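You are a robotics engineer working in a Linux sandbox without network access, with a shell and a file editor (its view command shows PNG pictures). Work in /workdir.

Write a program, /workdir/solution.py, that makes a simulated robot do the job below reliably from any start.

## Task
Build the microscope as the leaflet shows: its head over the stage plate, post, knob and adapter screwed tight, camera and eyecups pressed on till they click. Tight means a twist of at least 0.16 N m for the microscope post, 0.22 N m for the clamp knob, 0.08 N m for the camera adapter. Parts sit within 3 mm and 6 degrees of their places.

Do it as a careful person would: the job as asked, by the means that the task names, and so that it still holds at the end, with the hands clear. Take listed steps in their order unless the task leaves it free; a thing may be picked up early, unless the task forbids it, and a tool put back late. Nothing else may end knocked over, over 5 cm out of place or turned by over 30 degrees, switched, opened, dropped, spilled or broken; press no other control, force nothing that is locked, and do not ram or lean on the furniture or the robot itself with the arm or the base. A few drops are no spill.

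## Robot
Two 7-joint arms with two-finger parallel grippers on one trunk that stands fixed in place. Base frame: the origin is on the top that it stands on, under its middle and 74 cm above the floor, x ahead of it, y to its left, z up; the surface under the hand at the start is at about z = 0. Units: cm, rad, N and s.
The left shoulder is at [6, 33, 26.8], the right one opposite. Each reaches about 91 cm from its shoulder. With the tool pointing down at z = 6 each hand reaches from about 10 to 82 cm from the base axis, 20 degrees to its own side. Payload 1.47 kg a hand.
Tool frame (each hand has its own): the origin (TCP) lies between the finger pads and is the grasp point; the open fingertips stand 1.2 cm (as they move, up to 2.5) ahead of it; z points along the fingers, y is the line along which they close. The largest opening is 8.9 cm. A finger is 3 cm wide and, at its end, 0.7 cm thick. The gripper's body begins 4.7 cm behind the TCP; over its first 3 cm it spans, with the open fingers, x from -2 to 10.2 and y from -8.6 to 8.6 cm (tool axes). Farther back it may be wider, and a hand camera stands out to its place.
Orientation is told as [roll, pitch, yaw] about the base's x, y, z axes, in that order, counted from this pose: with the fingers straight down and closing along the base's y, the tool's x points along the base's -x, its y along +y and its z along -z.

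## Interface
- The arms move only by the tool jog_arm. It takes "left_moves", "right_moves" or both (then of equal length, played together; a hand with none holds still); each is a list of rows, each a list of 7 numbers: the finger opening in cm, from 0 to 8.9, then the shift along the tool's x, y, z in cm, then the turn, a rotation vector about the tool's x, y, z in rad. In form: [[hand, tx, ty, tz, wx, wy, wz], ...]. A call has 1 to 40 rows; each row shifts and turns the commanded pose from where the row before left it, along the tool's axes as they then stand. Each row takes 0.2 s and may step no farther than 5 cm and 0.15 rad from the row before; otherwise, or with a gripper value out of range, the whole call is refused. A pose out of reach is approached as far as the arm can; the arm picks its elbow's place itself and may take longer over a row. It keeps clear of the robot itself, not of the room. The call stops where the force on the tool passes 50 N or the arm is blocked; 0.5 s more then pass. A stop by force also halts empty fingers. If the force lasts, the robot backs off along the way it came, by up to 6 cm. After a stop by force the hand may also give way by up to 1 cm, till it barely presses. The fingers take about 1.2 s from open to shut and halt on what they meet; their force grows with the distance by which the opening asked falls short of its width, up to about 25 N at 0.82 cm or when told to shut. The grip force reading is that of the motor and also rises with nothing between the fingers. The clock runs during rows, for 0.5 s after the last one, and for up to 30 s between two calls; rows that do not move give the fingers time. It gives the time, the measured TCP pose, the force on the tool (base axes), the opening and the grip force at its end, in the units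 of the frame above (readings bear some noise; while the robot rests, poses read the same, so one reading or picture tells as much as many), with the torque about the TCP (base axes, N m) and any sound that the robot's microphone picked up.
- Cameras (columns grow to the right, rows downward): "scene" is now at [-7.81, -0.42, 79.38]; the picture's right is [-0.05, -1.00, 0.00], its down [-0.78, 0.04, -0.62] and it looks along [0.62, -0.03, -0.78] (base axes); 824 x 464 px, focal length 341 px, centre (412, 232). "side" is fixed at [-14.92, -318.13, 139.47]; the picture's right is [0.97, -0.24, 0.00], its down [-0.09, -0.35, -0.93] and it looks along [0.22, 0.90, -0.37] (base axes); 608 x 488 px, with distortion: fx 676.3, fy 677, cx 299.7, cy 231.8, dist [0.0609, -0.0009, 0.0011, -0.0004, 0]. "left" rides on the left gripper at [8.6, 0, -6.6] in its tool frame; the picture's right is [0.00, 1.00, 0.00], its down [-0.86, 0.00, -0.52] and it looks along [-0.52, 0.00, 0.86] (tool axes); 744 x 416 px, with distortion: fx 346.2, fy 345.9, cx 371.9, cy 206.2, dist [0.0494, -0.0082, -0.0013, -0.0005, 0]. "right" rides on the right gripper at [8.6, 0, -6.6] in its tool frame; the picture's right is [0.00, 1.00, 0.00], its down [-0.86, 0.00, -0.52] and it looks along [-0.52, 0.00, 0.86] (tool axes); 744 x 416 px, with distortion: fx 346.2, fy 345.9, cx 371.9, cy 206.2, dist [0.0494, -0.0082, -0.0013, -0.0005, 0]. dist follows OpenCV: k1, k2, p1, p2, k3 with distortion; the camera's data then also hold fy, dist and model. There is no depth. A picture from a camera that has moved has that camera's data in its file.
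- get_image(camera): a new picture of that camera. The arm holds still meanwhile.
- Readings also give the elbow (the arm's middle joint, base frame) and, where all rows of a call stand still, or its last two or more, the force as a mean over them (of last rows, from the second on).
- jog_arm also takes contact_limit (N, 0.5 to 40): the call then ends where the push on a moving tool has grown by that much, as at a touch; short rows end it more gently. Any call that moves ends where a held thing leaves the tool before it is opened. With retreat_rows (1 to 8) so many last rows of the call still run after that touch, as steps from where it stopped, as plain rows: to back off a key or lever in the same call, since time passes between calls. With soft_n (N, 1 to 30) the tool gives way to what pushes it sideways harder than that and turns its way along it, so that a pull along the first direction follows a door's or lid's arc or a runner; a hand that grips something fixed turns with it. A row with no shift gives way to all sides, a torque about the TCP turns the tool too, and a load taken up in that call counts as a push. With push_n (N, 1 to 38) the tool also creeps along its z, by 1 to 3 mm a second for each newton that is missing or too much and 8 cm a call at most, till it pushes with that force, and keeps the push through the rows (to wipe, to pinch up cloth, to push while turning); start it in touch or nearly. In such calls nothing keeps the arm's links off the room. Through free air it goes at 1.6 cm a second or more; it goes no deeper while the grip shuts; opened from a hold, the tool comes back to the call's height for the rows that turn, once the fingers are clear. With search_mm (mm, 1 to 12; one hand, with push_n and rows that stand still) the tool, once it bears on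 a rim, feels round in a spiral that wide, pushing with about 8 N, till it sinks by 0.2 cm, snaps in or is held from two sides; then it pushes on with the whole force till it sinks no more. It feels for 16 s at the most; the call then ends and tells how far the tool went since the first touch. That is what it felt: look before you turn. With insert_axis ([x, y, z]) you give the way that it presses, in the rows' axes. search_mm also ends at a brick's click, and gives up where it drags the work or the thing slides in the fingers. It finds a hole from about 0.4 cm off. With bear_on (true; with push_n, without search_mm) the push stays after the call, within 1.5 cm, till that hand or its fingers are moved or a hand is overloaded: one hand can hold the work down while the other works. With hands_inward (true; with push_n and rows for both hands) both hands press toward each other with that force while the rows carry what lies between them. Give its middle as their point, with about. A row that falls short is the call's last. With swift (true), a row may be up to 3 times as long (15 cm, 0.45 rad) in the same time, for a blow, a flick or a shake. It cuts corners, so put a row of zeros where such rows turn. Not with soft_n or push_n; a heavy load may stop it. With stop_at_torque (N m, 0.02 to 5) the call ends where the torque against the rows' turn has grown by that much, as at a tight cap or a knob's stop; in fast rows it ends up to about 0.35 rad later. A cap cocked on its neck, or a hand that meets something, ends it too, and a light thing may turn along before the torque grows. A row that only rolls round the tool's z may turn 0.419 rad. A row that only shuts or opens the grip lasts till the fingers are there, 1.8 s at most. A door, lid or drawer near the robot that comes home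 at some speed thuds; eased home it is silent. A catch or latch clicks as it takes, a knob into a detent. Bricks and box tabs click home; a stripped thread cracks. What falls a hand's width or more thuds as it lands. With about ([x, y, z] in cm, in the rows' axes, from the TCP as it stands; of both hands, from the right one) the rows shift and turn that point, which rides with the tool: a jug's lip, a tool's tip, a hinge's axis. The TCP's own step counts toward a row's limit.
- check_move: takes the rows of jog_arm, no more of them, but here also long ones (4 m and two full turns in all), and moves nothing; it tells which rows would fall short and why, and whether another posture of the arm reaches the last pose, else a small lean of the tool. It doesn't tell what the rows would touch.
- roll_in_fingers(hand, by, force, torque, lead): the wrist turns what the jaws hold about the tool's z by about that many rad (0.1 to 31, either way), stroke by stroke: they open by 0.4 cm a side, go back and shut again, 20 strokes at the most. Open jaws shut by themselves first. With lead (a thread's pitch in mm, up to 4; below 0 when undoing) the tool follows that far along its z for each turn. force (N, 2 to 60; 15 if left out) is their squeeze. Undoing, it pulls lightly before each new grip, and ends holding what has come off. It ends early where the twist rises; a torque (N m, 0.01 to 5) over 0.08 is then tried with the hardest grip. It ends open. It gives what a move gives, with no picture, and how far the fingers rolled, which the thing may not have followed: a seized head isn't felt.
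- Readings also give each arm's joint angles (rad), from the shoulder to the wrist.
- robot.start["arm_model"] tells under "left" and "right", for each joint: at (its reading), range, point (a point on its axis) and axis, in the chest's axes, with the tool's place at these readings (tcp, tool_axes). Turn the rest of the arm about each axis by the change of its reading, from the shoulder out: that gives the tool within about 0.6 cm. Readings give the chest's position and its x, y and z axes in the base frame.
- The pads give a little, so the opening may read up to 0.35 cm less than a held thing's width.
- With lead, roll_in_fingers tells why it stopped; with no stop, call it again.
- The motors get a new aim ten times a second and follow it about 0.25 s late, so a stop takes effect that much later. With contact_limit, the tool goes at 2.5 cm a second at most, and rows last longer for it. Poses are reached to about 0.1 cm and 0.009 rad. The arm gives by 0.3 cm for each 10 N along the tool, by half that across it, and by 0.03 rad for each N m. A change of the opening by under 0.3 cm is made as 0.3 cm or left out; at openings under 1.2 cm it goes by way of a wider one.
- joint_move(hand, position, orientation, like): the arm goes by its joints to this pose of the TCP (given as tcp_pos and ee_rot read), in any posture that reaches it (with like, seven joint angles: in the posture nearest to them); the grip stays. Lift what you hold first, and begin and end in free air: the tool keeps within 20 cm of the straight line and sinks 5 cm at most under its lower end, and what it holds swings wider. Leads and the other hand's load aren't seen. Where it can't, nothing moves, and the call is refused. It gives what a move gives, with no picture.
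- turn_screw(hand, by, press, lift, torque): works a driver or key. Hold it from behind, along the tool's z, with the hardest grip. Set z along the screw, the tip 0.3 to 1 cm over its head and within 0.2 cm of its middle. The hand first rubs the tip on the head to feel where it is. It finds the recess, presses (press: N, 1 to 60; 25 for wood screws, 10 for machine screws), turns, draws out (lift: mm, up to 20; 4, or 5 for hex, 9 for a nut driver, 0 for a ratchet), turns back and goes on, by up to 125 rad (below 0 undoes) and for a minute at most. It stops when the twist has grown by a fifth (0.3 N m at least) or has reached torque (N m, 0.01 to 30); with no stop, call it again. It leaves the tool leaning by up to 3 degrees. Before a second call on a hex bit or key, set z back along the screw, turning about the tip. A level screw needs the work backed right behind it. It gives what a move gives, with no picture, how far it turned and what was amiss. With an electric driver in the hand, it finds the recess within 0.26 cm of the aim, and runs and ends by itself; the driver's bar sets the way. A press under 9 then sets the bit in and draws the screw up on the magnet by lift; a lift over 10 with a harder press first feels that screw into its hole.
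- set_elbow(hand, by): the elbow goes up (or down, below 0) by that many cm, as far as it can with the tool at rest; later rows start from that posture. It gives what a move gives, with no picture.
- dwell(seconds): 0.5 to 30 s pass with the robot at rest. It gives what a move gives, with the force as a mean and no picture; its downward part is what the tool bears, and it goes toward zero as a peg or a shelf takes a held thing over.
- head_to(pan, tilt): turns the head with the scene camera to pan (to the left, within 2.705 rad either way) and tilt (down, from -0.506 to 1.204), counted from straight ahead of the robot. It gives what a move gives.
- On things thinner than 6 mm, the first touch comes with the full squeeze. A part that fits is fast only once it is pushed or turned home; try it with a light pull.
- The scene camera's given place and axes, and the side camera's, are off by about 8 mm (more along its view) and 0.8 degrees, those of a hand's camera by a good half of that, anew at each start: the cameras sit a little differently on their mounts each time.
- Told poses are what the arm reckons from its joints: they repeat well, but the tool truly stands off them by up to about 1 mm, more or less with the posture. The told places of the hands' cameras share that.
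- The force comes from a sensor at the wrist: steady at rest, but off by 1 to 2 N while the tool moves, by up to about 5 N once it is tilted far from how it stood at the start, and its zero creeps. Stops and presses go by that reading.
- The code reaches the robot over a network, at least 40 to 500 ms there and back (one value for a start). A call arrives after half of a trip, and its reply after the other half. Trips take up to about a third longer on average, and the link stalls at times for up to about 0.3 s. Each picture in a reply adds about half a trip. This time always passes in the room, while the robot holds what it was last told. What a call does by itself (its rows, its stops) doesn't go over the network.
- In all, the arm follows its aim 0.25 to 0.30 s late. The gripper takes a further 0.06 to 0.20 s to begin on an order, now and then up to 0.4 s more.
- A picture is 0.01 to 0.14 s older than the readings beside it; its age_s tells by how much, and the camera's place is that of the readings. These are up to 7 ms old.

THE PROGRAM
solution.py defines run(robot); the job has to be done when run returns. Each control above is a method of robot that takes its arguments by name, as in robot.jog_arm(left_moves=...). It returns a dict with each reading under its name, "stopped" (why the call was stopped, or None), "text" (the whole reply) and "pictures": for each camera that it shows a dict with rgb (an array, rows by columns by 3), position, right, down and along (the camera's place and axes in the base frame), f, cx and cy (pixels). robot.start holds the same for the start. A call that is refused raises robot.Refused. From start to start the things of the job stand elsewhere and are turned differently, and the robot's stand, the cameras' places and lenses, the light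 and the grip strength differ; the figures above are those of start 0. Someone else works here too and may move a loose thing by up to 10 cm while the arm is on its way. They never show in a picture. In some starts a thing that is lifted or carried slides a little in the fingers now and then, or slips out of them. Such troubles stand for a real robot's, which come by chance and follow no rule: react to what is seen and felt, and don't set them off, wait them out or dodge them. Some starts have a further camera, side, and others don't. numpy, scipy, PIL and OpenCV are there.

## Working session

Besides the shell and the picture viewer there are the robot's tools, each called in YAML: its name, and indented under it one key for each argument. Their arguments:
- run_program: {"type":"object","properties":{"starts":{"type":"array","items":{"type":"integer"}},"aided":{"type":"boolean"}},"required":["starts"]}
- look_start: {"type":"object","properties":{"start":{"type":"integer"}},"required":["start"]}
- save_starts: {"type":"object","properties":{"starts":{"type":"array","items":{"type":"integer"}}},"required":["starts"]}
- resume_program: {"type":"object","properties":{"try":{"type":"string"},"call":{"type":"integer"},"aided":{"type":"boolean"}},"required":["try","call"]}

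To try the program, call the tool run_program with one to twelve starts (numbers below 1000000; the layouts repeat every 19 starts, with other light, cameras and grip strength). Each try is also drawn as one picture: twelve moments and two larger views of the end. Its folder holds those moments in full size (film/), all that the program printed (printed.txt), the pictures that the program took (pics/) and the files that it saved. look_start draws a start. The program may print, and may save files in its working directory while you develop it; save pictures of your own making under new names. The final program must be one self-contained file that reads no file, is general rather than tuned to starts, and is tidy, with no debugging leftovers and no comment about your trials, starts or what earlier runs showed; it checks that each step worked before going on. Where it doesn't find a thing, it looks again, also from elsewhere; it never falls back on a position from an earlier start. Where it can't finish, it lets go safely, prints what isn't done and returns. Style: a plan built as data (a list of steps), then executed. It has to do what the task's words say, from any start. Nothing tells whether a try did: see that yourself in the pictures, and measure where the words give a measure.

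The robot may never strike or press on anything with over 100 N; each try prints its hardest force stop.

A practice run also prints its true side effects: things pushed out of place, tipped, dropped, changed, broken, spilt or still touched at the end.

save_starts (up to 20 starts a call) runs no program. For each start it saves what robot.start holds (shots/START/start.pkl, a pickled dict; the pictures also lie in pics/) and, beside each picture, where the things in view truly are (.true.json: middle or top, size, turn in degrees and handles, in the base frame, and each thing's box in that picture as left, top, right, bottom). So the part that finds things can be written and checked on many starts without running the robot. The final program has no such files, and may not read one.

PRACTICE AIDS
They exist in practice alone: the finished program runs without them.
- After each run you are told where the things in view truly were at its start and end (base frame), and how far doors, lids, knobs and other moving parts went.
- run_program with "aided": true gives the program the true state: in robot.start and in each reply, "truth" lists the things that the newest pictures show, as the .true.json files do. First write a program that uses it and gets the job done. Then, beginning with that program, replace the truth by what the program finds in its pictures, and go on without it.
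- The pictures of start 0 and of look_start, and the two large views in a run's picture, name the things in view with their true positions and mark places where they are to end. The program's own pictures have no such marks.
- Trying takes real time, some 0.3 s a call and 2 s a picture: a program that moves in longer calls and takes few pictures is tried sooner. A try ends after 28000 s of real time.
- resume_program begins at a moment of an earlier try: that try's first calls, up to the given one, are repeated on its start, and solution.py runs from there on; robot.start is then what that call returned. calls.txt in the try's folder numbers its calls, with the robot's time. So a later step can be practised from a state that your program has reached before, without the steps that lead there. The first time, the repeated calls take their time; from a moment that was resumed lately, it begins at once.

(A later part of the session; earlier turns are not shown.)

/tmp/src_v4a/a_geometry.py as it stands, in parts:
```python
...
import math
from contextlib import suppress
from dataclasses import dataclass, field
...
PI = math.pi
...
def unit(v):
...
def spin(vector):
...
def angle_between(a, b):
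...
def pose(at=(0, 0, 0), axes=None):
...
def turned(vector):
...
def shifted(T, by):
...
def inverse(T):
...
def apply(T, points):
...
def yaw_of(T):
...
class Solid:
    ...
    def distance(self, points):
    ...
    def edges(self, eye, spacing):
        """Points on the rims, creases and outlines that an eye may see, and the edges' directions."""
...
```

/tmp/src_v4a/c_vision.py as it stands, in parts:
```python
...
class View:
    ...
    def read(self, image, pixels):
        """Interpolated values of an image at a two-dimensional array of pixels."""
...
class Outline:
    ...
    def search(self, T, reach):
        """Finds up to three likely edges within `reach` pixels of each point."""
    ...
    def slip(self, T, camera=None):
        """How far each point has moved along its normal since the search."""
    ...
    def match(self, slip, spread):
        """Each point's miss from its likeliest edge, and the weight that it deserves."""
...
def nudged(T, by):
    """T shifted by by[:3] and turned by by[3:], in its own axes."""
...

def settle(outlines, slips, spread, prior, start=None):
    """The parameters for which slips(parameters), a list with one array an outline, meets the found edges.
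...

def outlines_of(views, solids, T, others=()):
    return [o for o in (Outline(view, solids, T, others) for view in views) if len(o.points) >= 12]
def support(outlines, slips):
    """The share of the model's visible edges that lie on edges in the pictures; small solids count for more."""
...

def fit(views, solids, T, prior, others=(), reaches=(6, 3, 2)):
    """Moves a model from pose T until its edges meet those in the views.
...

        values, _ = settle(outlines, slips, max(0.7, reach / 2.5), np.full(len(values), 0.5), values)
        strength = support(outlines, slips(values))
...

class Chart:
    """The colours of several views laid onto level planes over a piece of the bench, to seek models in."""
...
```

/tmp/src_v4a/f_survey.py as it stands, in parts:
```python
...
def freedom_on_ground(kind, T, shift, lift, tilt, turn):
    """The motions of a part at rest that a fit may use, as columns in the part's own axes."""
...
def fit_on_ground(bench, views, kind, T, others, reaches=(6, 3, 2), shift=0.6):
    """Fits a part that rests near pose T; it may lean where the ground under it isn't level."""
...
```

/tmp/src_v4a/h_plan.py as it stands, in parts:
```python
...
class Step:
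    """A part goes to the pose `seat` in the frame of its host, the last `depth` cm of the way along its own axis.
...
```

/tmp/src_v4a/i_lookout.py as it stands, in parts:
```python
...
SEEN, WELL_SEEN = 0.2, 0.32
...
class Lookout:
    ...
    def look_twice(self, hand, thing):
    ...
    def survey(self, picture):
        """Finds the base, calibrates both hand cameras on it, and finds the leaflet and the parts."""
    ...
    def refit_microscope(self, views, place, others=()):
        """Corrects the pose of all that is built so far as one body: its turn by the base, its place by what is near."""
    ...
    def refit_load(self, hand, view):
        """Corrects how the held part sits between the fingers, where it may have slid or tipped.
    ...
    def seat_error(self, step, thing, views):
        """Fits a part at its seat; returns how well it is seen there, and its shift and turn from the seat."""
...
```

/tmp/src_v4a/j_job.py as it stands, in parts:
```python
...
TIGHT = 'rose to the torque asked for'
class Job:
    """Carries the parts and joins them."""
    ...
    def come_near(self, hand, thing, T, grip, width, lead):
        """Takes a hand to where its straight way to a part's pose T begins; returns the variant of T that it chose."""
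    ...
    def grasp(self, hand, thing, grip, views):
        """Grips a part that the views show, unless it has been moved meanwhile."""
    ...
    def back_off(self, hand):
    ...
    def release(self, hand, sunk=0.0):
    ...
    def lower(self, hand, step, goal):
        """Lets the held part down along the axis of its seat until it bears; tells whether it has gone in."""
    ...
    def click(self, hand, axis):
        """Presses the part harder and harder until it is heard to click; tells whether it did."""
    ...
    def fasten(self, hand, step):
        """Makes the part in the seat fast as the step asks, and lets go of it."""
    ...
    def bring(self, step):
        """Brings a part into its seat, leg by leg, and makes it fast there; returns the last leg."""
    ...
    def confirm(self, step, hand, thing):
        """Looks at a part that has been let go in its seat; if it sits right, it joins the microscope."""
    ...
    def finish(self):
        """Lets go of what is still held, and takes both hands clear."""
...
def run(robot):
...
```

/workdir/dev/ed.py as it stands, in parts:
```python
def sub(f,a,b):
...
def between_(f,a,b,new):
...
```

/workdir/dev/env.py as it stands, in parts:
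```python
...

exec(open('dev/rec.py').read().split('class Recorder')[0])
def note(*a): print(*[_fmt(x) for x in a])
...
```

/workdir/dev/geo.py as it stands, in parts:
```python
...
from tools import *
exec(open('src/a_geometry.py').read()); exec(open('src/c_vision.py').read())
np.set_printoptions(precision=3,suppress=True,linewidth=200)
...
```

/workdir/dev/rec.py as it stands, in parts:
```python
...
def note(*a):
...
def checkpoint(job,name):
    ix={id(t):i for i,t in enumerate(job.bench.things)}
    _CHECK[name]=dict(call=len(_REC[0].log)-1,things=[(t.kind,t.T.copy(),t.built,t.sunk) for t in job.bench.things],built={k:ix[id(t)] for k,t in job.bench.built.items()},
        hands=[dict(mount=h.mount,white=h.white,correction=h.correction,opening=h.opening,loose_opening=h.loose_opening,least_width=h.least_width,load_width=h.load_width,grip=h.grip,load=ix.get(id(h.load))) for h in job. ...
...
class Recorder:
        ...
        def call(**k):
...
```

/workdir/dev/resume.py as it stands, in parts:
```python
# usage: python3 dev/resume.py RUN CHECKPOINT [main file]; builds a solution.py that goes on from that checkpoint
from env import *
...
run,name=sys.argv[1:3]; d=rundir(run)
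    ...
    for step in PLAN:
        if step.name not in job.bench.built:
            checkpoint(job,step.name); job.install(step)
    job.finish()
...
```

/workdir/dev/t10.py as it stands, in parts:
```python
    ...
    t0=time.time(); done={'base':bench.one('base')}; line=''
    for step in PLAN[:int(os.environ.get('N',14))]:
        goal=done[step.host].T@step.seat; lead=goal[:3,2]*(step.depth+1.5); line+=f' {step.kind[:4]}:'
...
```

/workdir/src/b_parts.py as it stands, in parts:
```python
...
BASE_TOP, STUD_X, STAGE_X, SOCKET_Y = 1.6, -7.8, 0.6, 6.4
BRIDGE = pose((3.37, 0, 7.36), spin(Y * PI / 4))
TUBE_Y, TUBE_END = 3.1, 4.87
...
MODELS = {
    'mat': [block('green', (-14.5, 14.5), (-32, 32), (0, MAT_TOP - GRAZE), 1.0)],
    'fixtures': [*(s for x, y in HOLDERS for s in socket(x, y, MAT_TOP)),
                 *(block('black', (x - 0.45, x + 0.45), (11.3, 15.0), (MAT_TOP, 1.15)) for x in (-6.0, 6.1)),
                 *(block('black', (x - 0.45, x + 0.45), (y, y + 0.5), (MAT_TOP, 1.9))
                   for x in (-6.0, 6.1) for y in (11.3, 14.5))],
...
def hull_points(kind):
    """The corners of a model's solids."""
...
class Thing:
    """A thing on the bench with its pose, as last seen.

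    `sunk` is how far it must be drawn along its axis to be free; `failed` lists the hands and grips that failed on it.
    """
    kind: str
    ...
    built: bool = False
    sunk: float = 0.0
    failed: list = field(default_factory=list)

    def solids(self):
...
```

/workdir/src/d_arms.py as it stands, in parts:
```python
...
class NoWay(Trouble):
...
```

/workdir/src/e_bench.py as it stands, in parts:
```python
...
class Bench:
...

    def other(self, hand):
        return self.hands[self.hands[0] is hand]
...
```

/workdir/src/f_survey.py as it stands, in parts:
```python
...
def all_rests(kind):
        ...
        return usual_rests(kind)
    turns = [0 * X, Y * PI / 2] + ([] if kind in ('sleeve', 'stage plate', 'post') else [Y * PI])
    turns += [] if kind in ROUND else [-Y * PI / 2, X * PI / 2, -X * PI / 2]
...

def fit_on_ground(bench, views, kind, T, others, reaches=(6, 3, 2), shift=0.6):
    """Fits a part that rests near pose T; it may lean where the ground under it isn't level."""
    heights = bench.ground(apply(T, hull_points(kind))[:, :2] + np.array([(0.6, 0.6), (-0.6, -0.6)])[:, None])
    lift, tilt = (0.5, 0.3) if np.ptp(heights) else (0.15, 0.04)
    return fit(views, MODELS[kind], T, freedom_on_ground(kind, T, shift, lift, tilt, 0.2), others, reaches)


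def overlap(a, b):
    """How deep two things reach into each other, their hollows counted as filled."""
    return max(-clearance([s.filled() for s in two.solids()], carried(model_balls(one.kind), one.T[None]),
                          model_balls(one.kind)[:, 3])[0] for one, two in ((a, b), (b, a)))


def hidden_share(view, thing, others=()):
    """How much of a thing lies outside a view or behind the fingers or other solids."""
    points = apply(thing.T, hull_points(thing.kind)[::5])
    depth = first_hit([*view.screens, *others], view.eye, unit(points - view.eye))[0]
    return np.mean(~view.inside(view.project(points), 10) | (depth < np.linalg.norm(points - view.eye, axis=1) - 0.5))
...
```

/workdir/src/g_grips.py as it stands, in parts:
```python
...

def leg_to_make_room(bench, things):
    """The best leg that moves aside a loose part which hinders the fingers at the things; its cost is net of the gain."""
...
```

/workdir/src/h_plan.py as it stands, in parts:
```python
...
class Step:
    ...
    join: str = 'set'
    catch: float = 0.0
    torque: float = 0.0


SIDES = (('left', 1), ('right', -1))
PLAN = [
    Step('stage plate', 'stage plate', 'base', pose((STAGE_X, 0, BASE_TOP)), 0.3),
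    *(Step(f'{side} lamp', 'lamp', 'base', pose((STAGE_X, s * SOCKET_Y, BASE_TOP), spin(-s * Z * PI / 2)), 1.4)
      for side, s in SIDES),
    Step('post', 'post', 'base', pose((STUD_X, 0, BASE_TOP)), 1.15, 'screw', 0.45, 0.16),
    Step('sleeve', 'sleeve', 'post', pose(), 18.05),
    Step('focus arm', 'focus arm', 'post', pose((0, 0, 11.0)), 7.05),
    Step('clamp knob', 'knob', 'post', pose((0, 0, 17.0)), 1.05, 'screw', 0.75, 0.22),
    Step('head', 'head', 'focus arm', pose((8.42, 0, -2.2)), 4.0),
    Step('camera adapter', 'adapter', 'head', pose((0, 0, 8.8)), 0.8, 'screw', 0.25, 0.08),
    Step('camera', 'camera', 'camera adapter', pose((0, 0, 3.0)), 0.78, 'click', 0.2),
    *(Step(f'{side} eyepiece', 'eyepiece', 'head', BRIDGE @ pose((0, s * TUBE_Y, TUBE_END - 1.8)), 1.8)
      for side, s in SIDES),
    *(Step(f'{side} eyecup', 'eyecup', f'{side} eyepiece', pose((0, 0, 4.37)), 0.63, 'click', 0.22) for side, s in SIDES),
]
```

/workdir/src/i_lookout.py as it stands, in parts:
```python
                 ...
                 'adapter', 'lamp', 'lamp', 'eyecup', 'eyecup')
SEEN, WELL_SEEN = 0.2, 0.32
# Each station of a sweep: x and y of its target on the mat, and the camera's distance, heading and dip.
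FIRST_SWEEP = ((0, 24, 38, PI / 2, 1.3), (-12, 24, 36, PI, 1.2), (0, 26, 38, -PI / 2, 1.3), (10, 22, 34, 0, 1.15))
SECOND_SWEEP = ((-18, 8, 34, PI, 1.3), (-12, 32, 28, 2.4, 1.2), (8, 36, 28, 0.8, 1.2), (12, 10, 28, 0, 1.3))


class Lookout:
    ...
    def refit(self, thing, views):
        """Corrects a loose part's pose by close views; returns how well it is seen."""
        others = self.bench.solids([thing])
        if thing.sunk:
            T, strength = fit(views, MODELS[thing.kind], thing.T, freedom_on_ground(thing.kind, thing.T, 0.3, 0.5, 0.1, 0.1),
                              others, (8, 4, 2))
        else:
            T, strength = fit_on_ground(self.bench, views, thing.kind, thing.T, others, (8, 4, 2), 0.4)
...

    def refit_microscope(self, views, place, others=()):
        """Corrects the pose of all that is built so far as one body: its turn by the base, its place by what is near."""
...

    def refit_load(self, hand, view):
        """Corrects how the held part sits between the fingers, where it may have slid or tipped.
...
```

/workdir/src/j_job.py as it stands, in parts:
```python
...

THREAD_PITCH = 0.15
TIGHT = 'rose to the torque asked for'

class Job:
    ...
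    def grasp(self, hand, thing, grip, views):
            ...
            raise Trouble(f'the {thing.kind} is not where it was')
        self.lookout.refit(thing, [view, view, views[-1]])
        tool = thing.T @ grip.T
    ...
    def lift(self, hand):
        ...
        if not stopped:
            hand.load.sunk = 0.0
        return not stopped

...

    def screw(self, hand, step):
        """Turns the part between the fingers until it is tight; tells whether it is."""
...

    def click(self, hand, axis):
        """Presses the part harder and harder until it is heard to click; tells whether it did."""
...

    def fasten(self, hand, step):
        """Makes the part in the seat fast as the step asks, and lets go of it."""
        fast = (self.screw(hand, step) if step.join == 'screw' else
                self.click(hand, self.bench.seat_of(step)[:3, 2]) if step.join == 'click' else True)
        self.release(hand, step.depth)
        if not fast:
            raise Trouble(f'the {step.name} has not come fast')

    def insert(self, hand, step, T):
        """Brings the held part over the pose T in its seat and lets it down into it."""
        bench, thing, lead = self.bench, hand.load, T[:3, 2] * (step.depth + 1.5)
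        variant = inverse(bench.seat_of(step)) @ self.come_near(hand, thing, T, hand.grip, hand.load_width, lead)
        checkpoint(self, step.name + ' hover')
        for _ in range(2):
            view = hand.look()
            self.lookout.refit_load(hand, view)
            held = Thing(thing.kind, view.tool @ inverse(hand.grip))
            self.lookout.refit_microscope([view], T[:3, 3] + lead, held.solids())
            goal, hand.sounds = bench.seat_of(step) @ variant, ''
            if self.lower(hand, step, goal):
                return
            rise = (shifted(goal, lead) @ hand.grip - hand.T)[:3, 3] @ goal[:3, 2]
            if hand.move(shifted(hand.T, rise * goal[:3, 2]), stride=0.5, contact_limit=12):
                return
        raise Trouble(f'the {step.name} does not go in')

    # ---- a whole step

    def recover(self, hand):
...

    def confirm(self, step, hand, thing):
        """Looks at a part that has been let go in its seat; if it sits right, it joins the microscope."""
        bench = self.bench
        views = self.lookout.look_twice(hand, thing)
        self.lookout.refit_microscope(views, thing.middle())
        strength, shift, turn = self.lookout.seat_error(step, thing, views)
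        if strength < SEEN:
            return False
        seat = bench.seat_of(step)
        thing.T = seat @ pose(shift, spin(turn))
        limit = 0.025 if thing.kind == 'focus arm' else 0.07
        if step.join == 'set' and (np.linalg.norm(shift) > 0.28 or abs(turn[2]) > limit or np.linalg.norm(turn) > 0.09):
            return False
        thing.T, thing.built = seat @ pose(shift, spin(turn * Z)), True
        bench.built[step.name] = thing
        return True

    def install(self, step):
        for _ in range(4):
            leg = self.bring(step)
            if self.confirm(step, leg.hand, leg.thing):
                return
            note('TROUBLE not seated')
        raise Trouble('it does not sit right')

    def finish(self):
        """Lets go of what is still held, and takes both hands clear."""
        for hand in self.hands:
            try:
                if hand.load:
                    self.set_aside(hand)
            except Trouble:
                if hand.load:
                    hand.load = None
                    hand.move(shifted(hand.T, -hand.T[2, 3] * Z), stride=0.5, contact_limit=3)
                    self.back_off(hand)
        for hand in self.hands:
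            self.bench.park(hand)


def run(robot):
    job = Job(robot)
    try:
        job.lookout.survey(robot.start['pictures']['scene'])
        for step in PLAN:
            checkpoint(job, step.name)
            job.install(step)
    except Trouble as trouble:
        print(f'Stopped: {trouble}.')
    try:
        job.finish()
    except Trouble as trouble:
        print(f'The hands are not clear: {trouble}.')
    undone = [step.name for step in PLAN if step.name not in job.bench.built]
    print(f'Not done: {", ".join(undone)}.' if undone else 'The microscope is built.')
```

```bash
cd /workdir && python3 - <<'E'
exec(open('dev/ed.py').read())
between_('c_vision.py',"def fit(views","class Chart",'''def fit_linked(views, bodies, poses, count, reaches):
    """The `count` parameters for which bodies at poses(parameters) meet the edges in the views, and their support.

    A body is a list of solids with a list of the solids that may hide it. A parameter is likely to lie within 1.
    """
    values, strength = np.zeros(count), 0.0
    for reach in reaches:
        now = poses(values)
        found = {o: k for k, (solids, others) in enumerate(bodies) for o in outlines_of(views, solids, now[k], others)}
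        if not found:
            return values, 0.0
        for outline, k in found.items():
            outline.search(now[k], reach)

        def slips(trial):
            moved = poses(trial)
            return [outline.slip(moved[k]) for outline, k in found.items()]

        values = settle(found, slips, max(0.7, reach / 2.5), np.full(count, 0.5), values)
        strength = support(found, slips(values))
    return values, strength


def fit(views, solids, T, prior, others=(), reaches=(6, 3, 2)):
    """Moves a model from pose T until its edges meet those in the views.

    `prior` tells how far T may be off: along and about the axes of T, or as a 6 x n matrix whose columns are
    the motions that are free. Returns the pose and its support.
    """
    freedom = np.diag(prior) if np.ndim(prior) == 1 else np.asarray(prior)
    values, strength = fit_linked(views, [(solids, others)], lambda v: [nudged(T, freedom @ v)], freedom.shape[1], reaches)
    return nudged(T, freedom @ values), strength


''')
between_('c_vision.py',"def settle(","def outlines_of",'''def settle(outlines, slips, spread, prior, values):
    """Improves parameters so that slips(parameters), a list with one array an outline, meets the found edges.

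    `prior` holds the parameters' likely sizes.
    """
    base = np.concatenate(slips(values))
    jacobian = np.stack([np.concatenate(slips(values + 1e-4 * e)) - base for e in np.eye(len(values))], 1) / 1e-4
    for _ in range(5):
        miss, weight = map(np.concatenate, zip(*(o.match(s, spread) for o, s in zip(outlines, slips(values)))))
        weighted = jacobian.T * weight
        information = weighted @ jacobian + np.diag(1 / prior ** 2)
        values = values + np.linalg.solve(information, weighted @ miss - values / prior ** 2)
    return values


''')
sub('f_survey.py',"values, _ = settle(","values = settle(")
sub('f_survey.py',"('sleeve', 'stage plate', 'post')","('sleeve', 'stage plate', 'post', 'eyecup')")
between_('f_survey.py',"def fit_on_ground","def overlap",'''def fit_on_ground(bench, views, kind, T, others, reaches=(6, 3, 2), shift=0.6):
    """Fits a part that rests near pose T; it may lean where the ground under it isn't level."""
    points = apply(T, hull_points(kind))
    heights = bench.ground(points[:, :2] + np.array([(0.6, 0.6), (-0.6, -0.6)])[:, None]).mean(0)
    starts, lift, tilt = [T], 0.15, 0.04
    if np.ptp(heights):
        lift, tilt, middle = 0.5, 0.3, pose(points.mean(0))
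        uphill = unit(np.r_[(heights - heights.mean()) @ points[:, :2], 0])
        for lean in (0.15, 0.3) if np.ptp(points[:, :2], axis=0).max() < 7 else ():
            leaning = middle @ turned(np.cross(uphill, Z) * lean) @ inverse(middle) @ T
            corners = apply(leaning, hull_points(kind))
            starts.append(shifted(leaning, Z * (bench.ground(corners[:, :2]) - corners[:, 2]).max()))
    return max((fit(views, MODELS[kind], start, freedom_on_ground(kind, start, shift, lift, tilt, 0.2), others, reaches)
                for start in starts), key=lambda f: f[1])


''')
# things
sub('b_parts.py','''    `sunk` is how far it must be drawn along its axis to be free; `failed` lists the hands and grips that failed on it.
''','''    `sunk` is how far it must be drawn along its axis to be free, `rolled` how far it has been screwed on;
    `failed` lists the hands and grips that failed on it.
''')
sub('b_parts.py',"    sunk: float = 0.0\n","    sunk: float = 0.0\n    rolled: float = 0.0\n")
sub('e_bench.py',"    def other(self, hand):",'''    def riders(self, name):
        """A built part and all that sits on it."""
        return [self.built[name], *(thing for step in PLAN if isinstance(step, Step) and step.host == name
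                                    and step.name in self.built for thing in self.riders(step.name))]

    def other(self, hand):''')
between_('h_plan.py',"    catch: float = 0.0","",'''    catch: float = 0.0
    pitch: float = 0.0
    torque: float = 0.0


@dataclass(frozen=True, eq=False)
class Swing:
    """A built part is swung about its upright axis until its point `mark` is over the base's middle line.

    It is led by one of the `handles`; the screw of the step `clamp` is slackened meanwhile.
    """
    name: str
    part: str
    mark: tuple
    handles: tuple
    clamp: Step = None


SIDES = (('left', 1), ('right', -1))
CLAMP = Step('clamp knob', 'knob', 'post', pose((0, 0, 17.0)), 1.05, 'screw', 0.75, 0.125, 0.22)
PLAN = [
    Step('stage plate', 'stage plate', 'base', pose((STAGE_X, 0, BASE_TOP)), 0.3),
    *(Step(f'{side} lamp', 'lamp', 'base', pose((STAGE_X, s * SOCKET_Y, BASE_TOP), spin(-s * Z * PI / 2)), 1.4)
      for side, s in SIDES),
    Step('post', 'post', 'base', pose((STUD_X, 0, BASE_TOP)), 1.15, 'screw', 0.45, 0.15, 0.16),
    Step('sleeve', 'sleeve', 'post', pose(), 18.05),
    Step('focus arm', 'focus arm', 'post', pose((0, 0, 11.0)), 7.05),
    CLAMP,
    Swing('focus arm over the stage', 'focus arm', (8.42, 0, 0), ('focus arm',), CLAMP),
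    Step('head', 'head', 'focus arm', pose((8.42, 0, -2.2)), 4.0),
    Step('camera adapter', 'adapter', 'head', pose((0, 0, 8.8)), 0.8, 'screw', 0.25, 0.125, 0.08),
    Step('camera', 'camera', 'camera adapter', pose((0, 0, 3.0)), 0.78, 'click', 0.2),
    *(Step(f'{side} eyepiece', 'eyepiece', 'head', BRIDGE @ pose((0, s * TUBE_Y, TUBE_END - 1.8)), 1.8)
      for side, s in SIDES),
    Swing('head straight', 'head', (9.2, 0, 13.2), ('left eyepiece', 'right eyepiece')),
    *(Step(f'{side} eyecup', 'eyecup', f'{side} eyepiece', pose((0, 0, 4.37)), 0.63, 'click', 0.22) for side, s in SIDES),
    Swing('head straight at the end', 'head', (9.2, 0, 13.2), ('left eyecup', 'right eyecup')),
]
''')
between_('i_lookout.py',"    def refit_microscope","    def refit_load",'''    def refit_microscope(self, views, place):
        """Corrects the poses of all that is built, as they show around a place; the base and two joints have play."""
        bench = self.bench
        names = [name for name in PLAY if name in bench.built]
        groups, play = [bench.riders(name) for name in names], np.array([PLAY[name] for name in names])
        groups = [[thing for thing in group if thing not in upper] for group, upper in zip(groups, [*groups[1:], []])]
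        frames = [pose(place), *(group[0].T for group in groups[1:])]
        bodies = [([s.moved(inverse(frame)) for thing in group for s in thing.solids()], bench.solids(group))
                  for frame, group in zip(frames, groups)]

        def poses(values):
            chain, move = [], np.eye(4)
            for frame, change in zip(frames, values.reshape(-1, 6) * play):
                chain.append(move @ nudged(frame, change))
                move = chain[-1] @ inverse(frame)
            return chain

        values, strength = fit_linked(views, bodies, poses, play.size, (14, 8, 4, 2))
        note('microscope', values.reshape(-1, 6) * play * (1, 1, 1, 57.3, 57.3, 57.3), strength)
        if strength >= SEEN:
            found = poses(values)
            level = pose(found[0][:3, 3], spin(Z * yaw_of(found[0]))) @ inverse(found[0])
            for group, frame, T in zip(groups, frames, found):
                for thing in group:
                    thing.T = level @ T @ inverse(frame) @ thing.T

    def sight_seat(self, step, view, held):
        """The pose of a seat as one close view shows it: by the built solids around its mouth, then by its host alone."""
        bench, seat = self.bench, self.bench.seat_of(step)
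        T = mouth = pose(apply(seat, step.depth * Z))
        for things, slack in ((list(bench.built.values()), 0.3), ([bench.built[step.host]], 0.1)):
            solids = [s.moved(inverse(mouth)) for thing in things for s in thing.solids() if s.distance(mouth[:3, 3]) < 10]
            others, freedom = [*bench.solids(things), *held.solids()], np.diag([slack, slack, 0.08, 0, 0, 0])[:, :3]
            found, strength = fit([view], solids, T, freedom, others, (8, 4, 2) if slack > 0.1 else (3, 2))
            if strength < WELL_SEEN and slack > 0.1:
                found, strength = max((fit([view], solids, shifted(T, 0.5 * np.array(by)), freedom, others, (8, 4, 2))
                                       for by in (0 * X, X, -X, Y, -Y)), key=lambda f: f[1])
            note('sight', (found - mouth)[:3, 3], strength)
            T = found if strength >= SEEN else T
        return T @ inverse(mouth) @ seat

''')
sub('i_lookout.py',"SEEN, WELL_SEEN = 0.2, 0.32\n",'''SEEN, WELL_SEEN = 0.2, 0.32
# How far a built part, with all on it, may have moved since it was seen: along and about its own axes.
PLAY = {'base': (0.3, 0.3, 0.08, 0.005, 0.005, 0.03), 'focus arm': (0.06, 0.06, 0.04, 0.012, 0.012, 0.04),
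        'head': (0.08, 0.08, 0.04, 0.012, 0.012, 0.08)}
''')
sub('i_lookout.py',"""            T, strength = fit(views, MODELS[thing.kind], thing.T, freedom_on_ground(thing.kind, thing.T, 0.3, 0.5, 0.1, 0.1),
                              others, (8, 4, 2))
""","""            freedom = freedom_on_ground(thing.kind, thing.T, 0.3, *((0.08, 0.005, 0.005) if thing.built else (0.5, 0.1, 0.1)))
            T, strength = fit(views, MODELS[thing.kind], thing.T, freedom, others, (8, 4, 2))
""")
sub('i_lookout.py',"Corrects a loose part's pose by close views","Corrects a part's pose by close views")
# job
sub('j_job.py',"THREAD_PITCH = 0.15\n","EXTRA_TORQUE = 0.1\nOFF_LINE = 0.14\n")
sub('j_job.py',"[view, view, views[-1]]","[view, view, *views[-1:]]")
sub('j_job.py',"            hand.load.sunk = 0.0\n","            hand.load.sunk = hand.load.rolled = 0.0\n")
between_('j_job.py',"    def screw(self","    def click(",'''    def roll(self, hand, step, thing, by):
        """Turns a part on its thread; tells whether it has come tight."""
        torque = (step.torque + EXTRA_TORQUE) * (1 if by > 0 else 2)
        reply = hand.call('roll_in_fingers', hand=hand.side, by=by, force=25, torque=torque,
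                          lead=math.copysign(10 * step.pitch, by))
        thing.rolled += reply.get('fingers rolled', 0)
        note('roll', by, thing.rolled, reply['stopped'], hand.sounds)
        return TIGHT in (reply['stopped'] or '')

    def screw(self, hand, step, thing):
        """Turns a part until it is tight, and tells whether it is; one that binds too early is undone again."""
        due = 2 * PI * step.catch / step.pitch
        tight = any(self.roll(hand, step, thing, 31) for _ in range(3 + int(due / 15)))
        if tight and thing.rolled < 0.75 * due:
            self.roll(hand, step, thing, -min(31, abs(thing.rolled) + 2))
            return False
        return tight

''')
between_('j_job.py',"    def fasten(","    # ---- a whole step",'''    def fasten(self, hand, step):
        """Makes the part in the seat fast as the step asks, and lets go of it."""
        fast = (self.screw(hand, step, hand.load) if step.join == 'screw' else
                self.click(hand, self.bench.seat_of(step)[:3, 2]) if step.join == 'click' else True)
        self.release(hand, step.depth)
        if not fast:
            raise Trouble(f'the {step.name} has not come fast')

    def insert(self, hand, step, T):
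        """Brings the held part over the pose T in its seat and lets it down into it."""
        bench, thing, lead = self.bench, hand.load, T[:3, 2] * (step.depth + 1.5)
        variant = inverse(bench.seat_of(step)) @ self.come_near(hand, thing, T, hand.grip, hand.load_width, lead)
        checkpoint(self, step.name + ' hover')
        for _ in range(2):
            view = hand.look()
            self.lookout.refit_load(hand, view)
            if step.join == 'screw' and (angle_between(hand.grip[:3, 2], -Z) > 0.08 or np.linalg.norm(hand.grip[:2, 3]) > 0.22):
                raise Trouble(f'the {step.name} is held askew')
            goal = self.lookout.sight_seat(step, view, Thing(thing.kind, view.tool @ inverse(hand.grip))) @ variant
            hand.sounds = ''
            if self.lower(hand, step, goal):
                return
            rise = (shifted(goal, lead) @ hand.grip - hand.T)[:3, 3] @ goal[:3, 2]
            if hand.move(shifted(hand.T, rise * goal[:3, 2]), stride=0.5, contact_limit=12):
                return
        raise Trouble(f'the {step.name} does not go in')

''')
between_('j_job.py',"    def confirm(","    def finish(",'''    def confirm(self, step, hand, thing):
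        """Looks at a part that has been let go in its seat; if it sits right, it joins the microscope."""
        bench = self.bench
        views = self.lookout.look_twice(hand, thing)
        self.lookout.refit_microscope(views, thing.middle())
        strength, shift, turn = self.lookout.seat_error(step, thing, views)
        if strength < SEEN:
            return False
        thing.T = bench.seat_of(step)
        if step.join == 'set':
            thing.T = thing.T @ pose(shift, spin(turn))
            if np.linalg.norm(shift) > 0.28 or abs(turn[2]) > 0.07 or np.linalg.norm(turn) > 0.09:
                return False
        thing.built, bench.built[step.name] = True, thing
        return True

    def install(self, step):
        for _ in range(4):
            leg = self.bring(step)
            if self.confirm(step, leg.hand, leg.thing):
                return
            note('TROUBLE not seated')
        raise Trouble('it does not sit right')

    # ---- setting built parts straight

    @contextmanager
    def holding(self, things, axial=False):
        """Has the handiest hand hold one of some built parts, and let go of it afterwards."""
        for attempts_left in reversed(range(5)):
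            leg = leg_to_hold(self.bench, things, axial)
            if leg.cost == np.inf:
                raise NoWay(f'the fingers find no way to the {leg.thing.kind}')
            hand, thing, place = leg.hand, leg.thing, leg.thing.T
            note('hold', thing.kind, leg.cost, hand.side, GRIPS[thing.kind].index(leg.grip))
            try:
                self.bench.give_way_to(hand)
                self.grasp(hand, thing, leg.grip, [])
                break
            except Trouble as trouble:
                note('TROUBLE', trouble)
                thing.failed.append((hand, leg.grip))
                if not attempts_left:
                    raise
            finally:
                thing.T, hand.load = place, None
        try:
            yield hand
        finally:
            self.back_off(hand)

    @contextmanager
    def slackened(self, step):
        """Undoes the screw of a step a little, if there is one, and tightens it again afterwards."""
        screws = [self.bench.built[step.name]] if step else []
        for thing in screws:
            with self.holding(screws, axial=True) as hand:
                self.roll(hand, step, thing, -1.0)
        try:
            yield
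        finally:
            for thing in screws:
                with self.holding(screws, axial=True) as hand:
                    if not self.screw(hand, step, thing):
                        raise Trouble(f'the {step.name} has not come fast again')

    def straighten(self, step):
        bench, part = self.bench, self.bench.built[step.part]
        for attempts_left in reversed(range(4)):
            offset = apply(inverse(bench.built['base'].T) @ part.T, step.mark)[1]
            note('offset', step.name, offset)
            if abs(offset) < OFF_LINE * (1 if attempts_left else 2):
                return
            if attempts_left:
                swing_by = part.T @ turned(-Z * offset / step.mark[0]) @ inverse(part.T)
                with self.slackened(step.clamp), self.holding([bench.built[name] for name in step.handles]) as hand:
                    hand.move(swing_by @ hand.T, stride=0.1, contact_limit=8)
                    note('swung', hand.readings['stopped'], hand.reading('wrist_force'))
                    for thing in bench.riders(step.part):
                        thing.T = swing_by @ thing.T
                bench.give_way_to(hand)
                self.lookout.refit_microscope(self.lookout.look_twice(hand, part), part.middle())
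        raise Trouble(f'the {step.part} does not come straight')

''')
between_('j_job.py',"def run(robot)","",'''def run(robot):
    job, undone = Job(robot), list(PLAN)
    try:
        job.lookout.survey(robot.start['pictures']['scene'])
        for step in PLAN:
            checkpoint(job, step.name)
            try:
                job.install(step) if isinstance(step, Step) else job.straighten(step)
                undone.remove(step)
            except Trouble as trouble:
                print(f'{step.name}: {trouble}.')
                if isinstance(step, Step):
                    break
    except Trouble as trouble:
        print(f'Stopped: {trouble}.')
    try:
        job.finish()
    except Trouble as trouble:
        print(f'The hands are not clear: {trouble}.')
    print(f'Not done: {", ".join(step.name for step in undone)}.' if undone else 'The microscope is built.')
''')
sub('a_geometry.py',"from contextlib import suppress","from contextlib import contextmanager, suppress")
sub('g_grips.py',"def leg_to_make_room",'''def leg_to_hold(bench, things, axial):
    """The best hand and grip for holding one of the things where it is."""
    legs = []
    for thing in things:
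        costs = taking_costs(bench, thing)
        costs[[axial and not grip.axial for grip in GRIPS[thing.kind]]] = np.inf
        legs.append(best_leg(bench, thing, costs[..., None], [thing.T], 1))
    return min(legs, key=lambda leg: leg.cost)


def leg_to_make_room''')
sub('dev/rec.py',"things=[(t.kind,t.T.copy(),t.built,t.sunk)","things=[(t.kind,t.T.copy(),t.built,t.sunk,t.rolled)")
sub('dev/resume.py','''        if step.name not in job.bench.built:
            checkpoint(job,step.name); job.install(step)''','''        if PLAN.index(step)>=[s.name for s in PLAN].index(name.replace(' hover','')):
            checkpoint(job,step.name); (job.install if isinstance(step,Step) else job.straighten)(step)''')
sub('dev/t10.py',"for step in PLAN[:","for step in [s for s in PLAN if isinstance(s,Step)][:")
E
python3 build.py rec; cat dev/t13.py
```

```text
# head / arm yaw over time, from all views after the head is in
from env import *
for run in sys.argv[1:]:
    ck=pickle.load(open(rundir(run)+'/check.pkl','rb')); log=getlog(run)
    names=[n for n in ck if 'hover' not in n]; names=names[names.index('head')+1:]
    print(run)
    for n in names:
        job=job_at(run,n); b=job.bench; c=ck[n]['call']
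        vs=[]
        for i,cam,p,rep in pics_of(log):
            if i<=c:
                vs.append((i,cam,p,rep))
        views=[]
        for i,cam,p,rep in vs[-2:]:
            h=b.hands[cam=='right']; v=View(p,h.mount,h.white); v.tool=v.told@inverse(CAMERA_MOUNT); v.screens=[s.moved(v.tool) for s in finger_solids(4.5)]; views.append(v)
        head=b.built['head']
        T,s=fit(views,MODELS['head'],head.T,np.array([.2,.2,.1,.01,.01,.08]),b.solids([head]),(10,6,3,2))
        arm=b.built['focus arm']
        Ta,sa=fit(views,MODELS['focus arm'],arm.T,np.array([.2,.2,.1,.01,.01,.08]),b.solids([arm]),(10,6,3,2))
        print(' before %-15s model head %.1f arm %.1f base %.1f| seen head %.1f (%.2f) arm %.1f (%.2f)'%(n,yaw_of(head.T)*57.3,yaw_of(arm.T)*57.3,yaw_of(b.built['base'].T)*57.3,yaw_of(T)*57.3,s,yaw_of(Ta)*57.3,sa),(T-head.T)[:3,3],spin_vector(T[:3,:3])[:2]*57.3)
```

```bash
cd /workdir && wc -l src/*.py && ls
```

```text
   207 src/a_geometry.py
    78 src/b_parts.py
   283 src/c_vision.py
   260 src/d_arms.py
   190 src/e_bench.py
   142 src/f_survey.py
   267 src/g_grips.py
    53 src/h_plan.py
   260 src/i_lookout.py
   363 src/j_job.py
  2103 total
build.py
dev
pics
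runs
shots
solution.py
src
start0
tools.py
```

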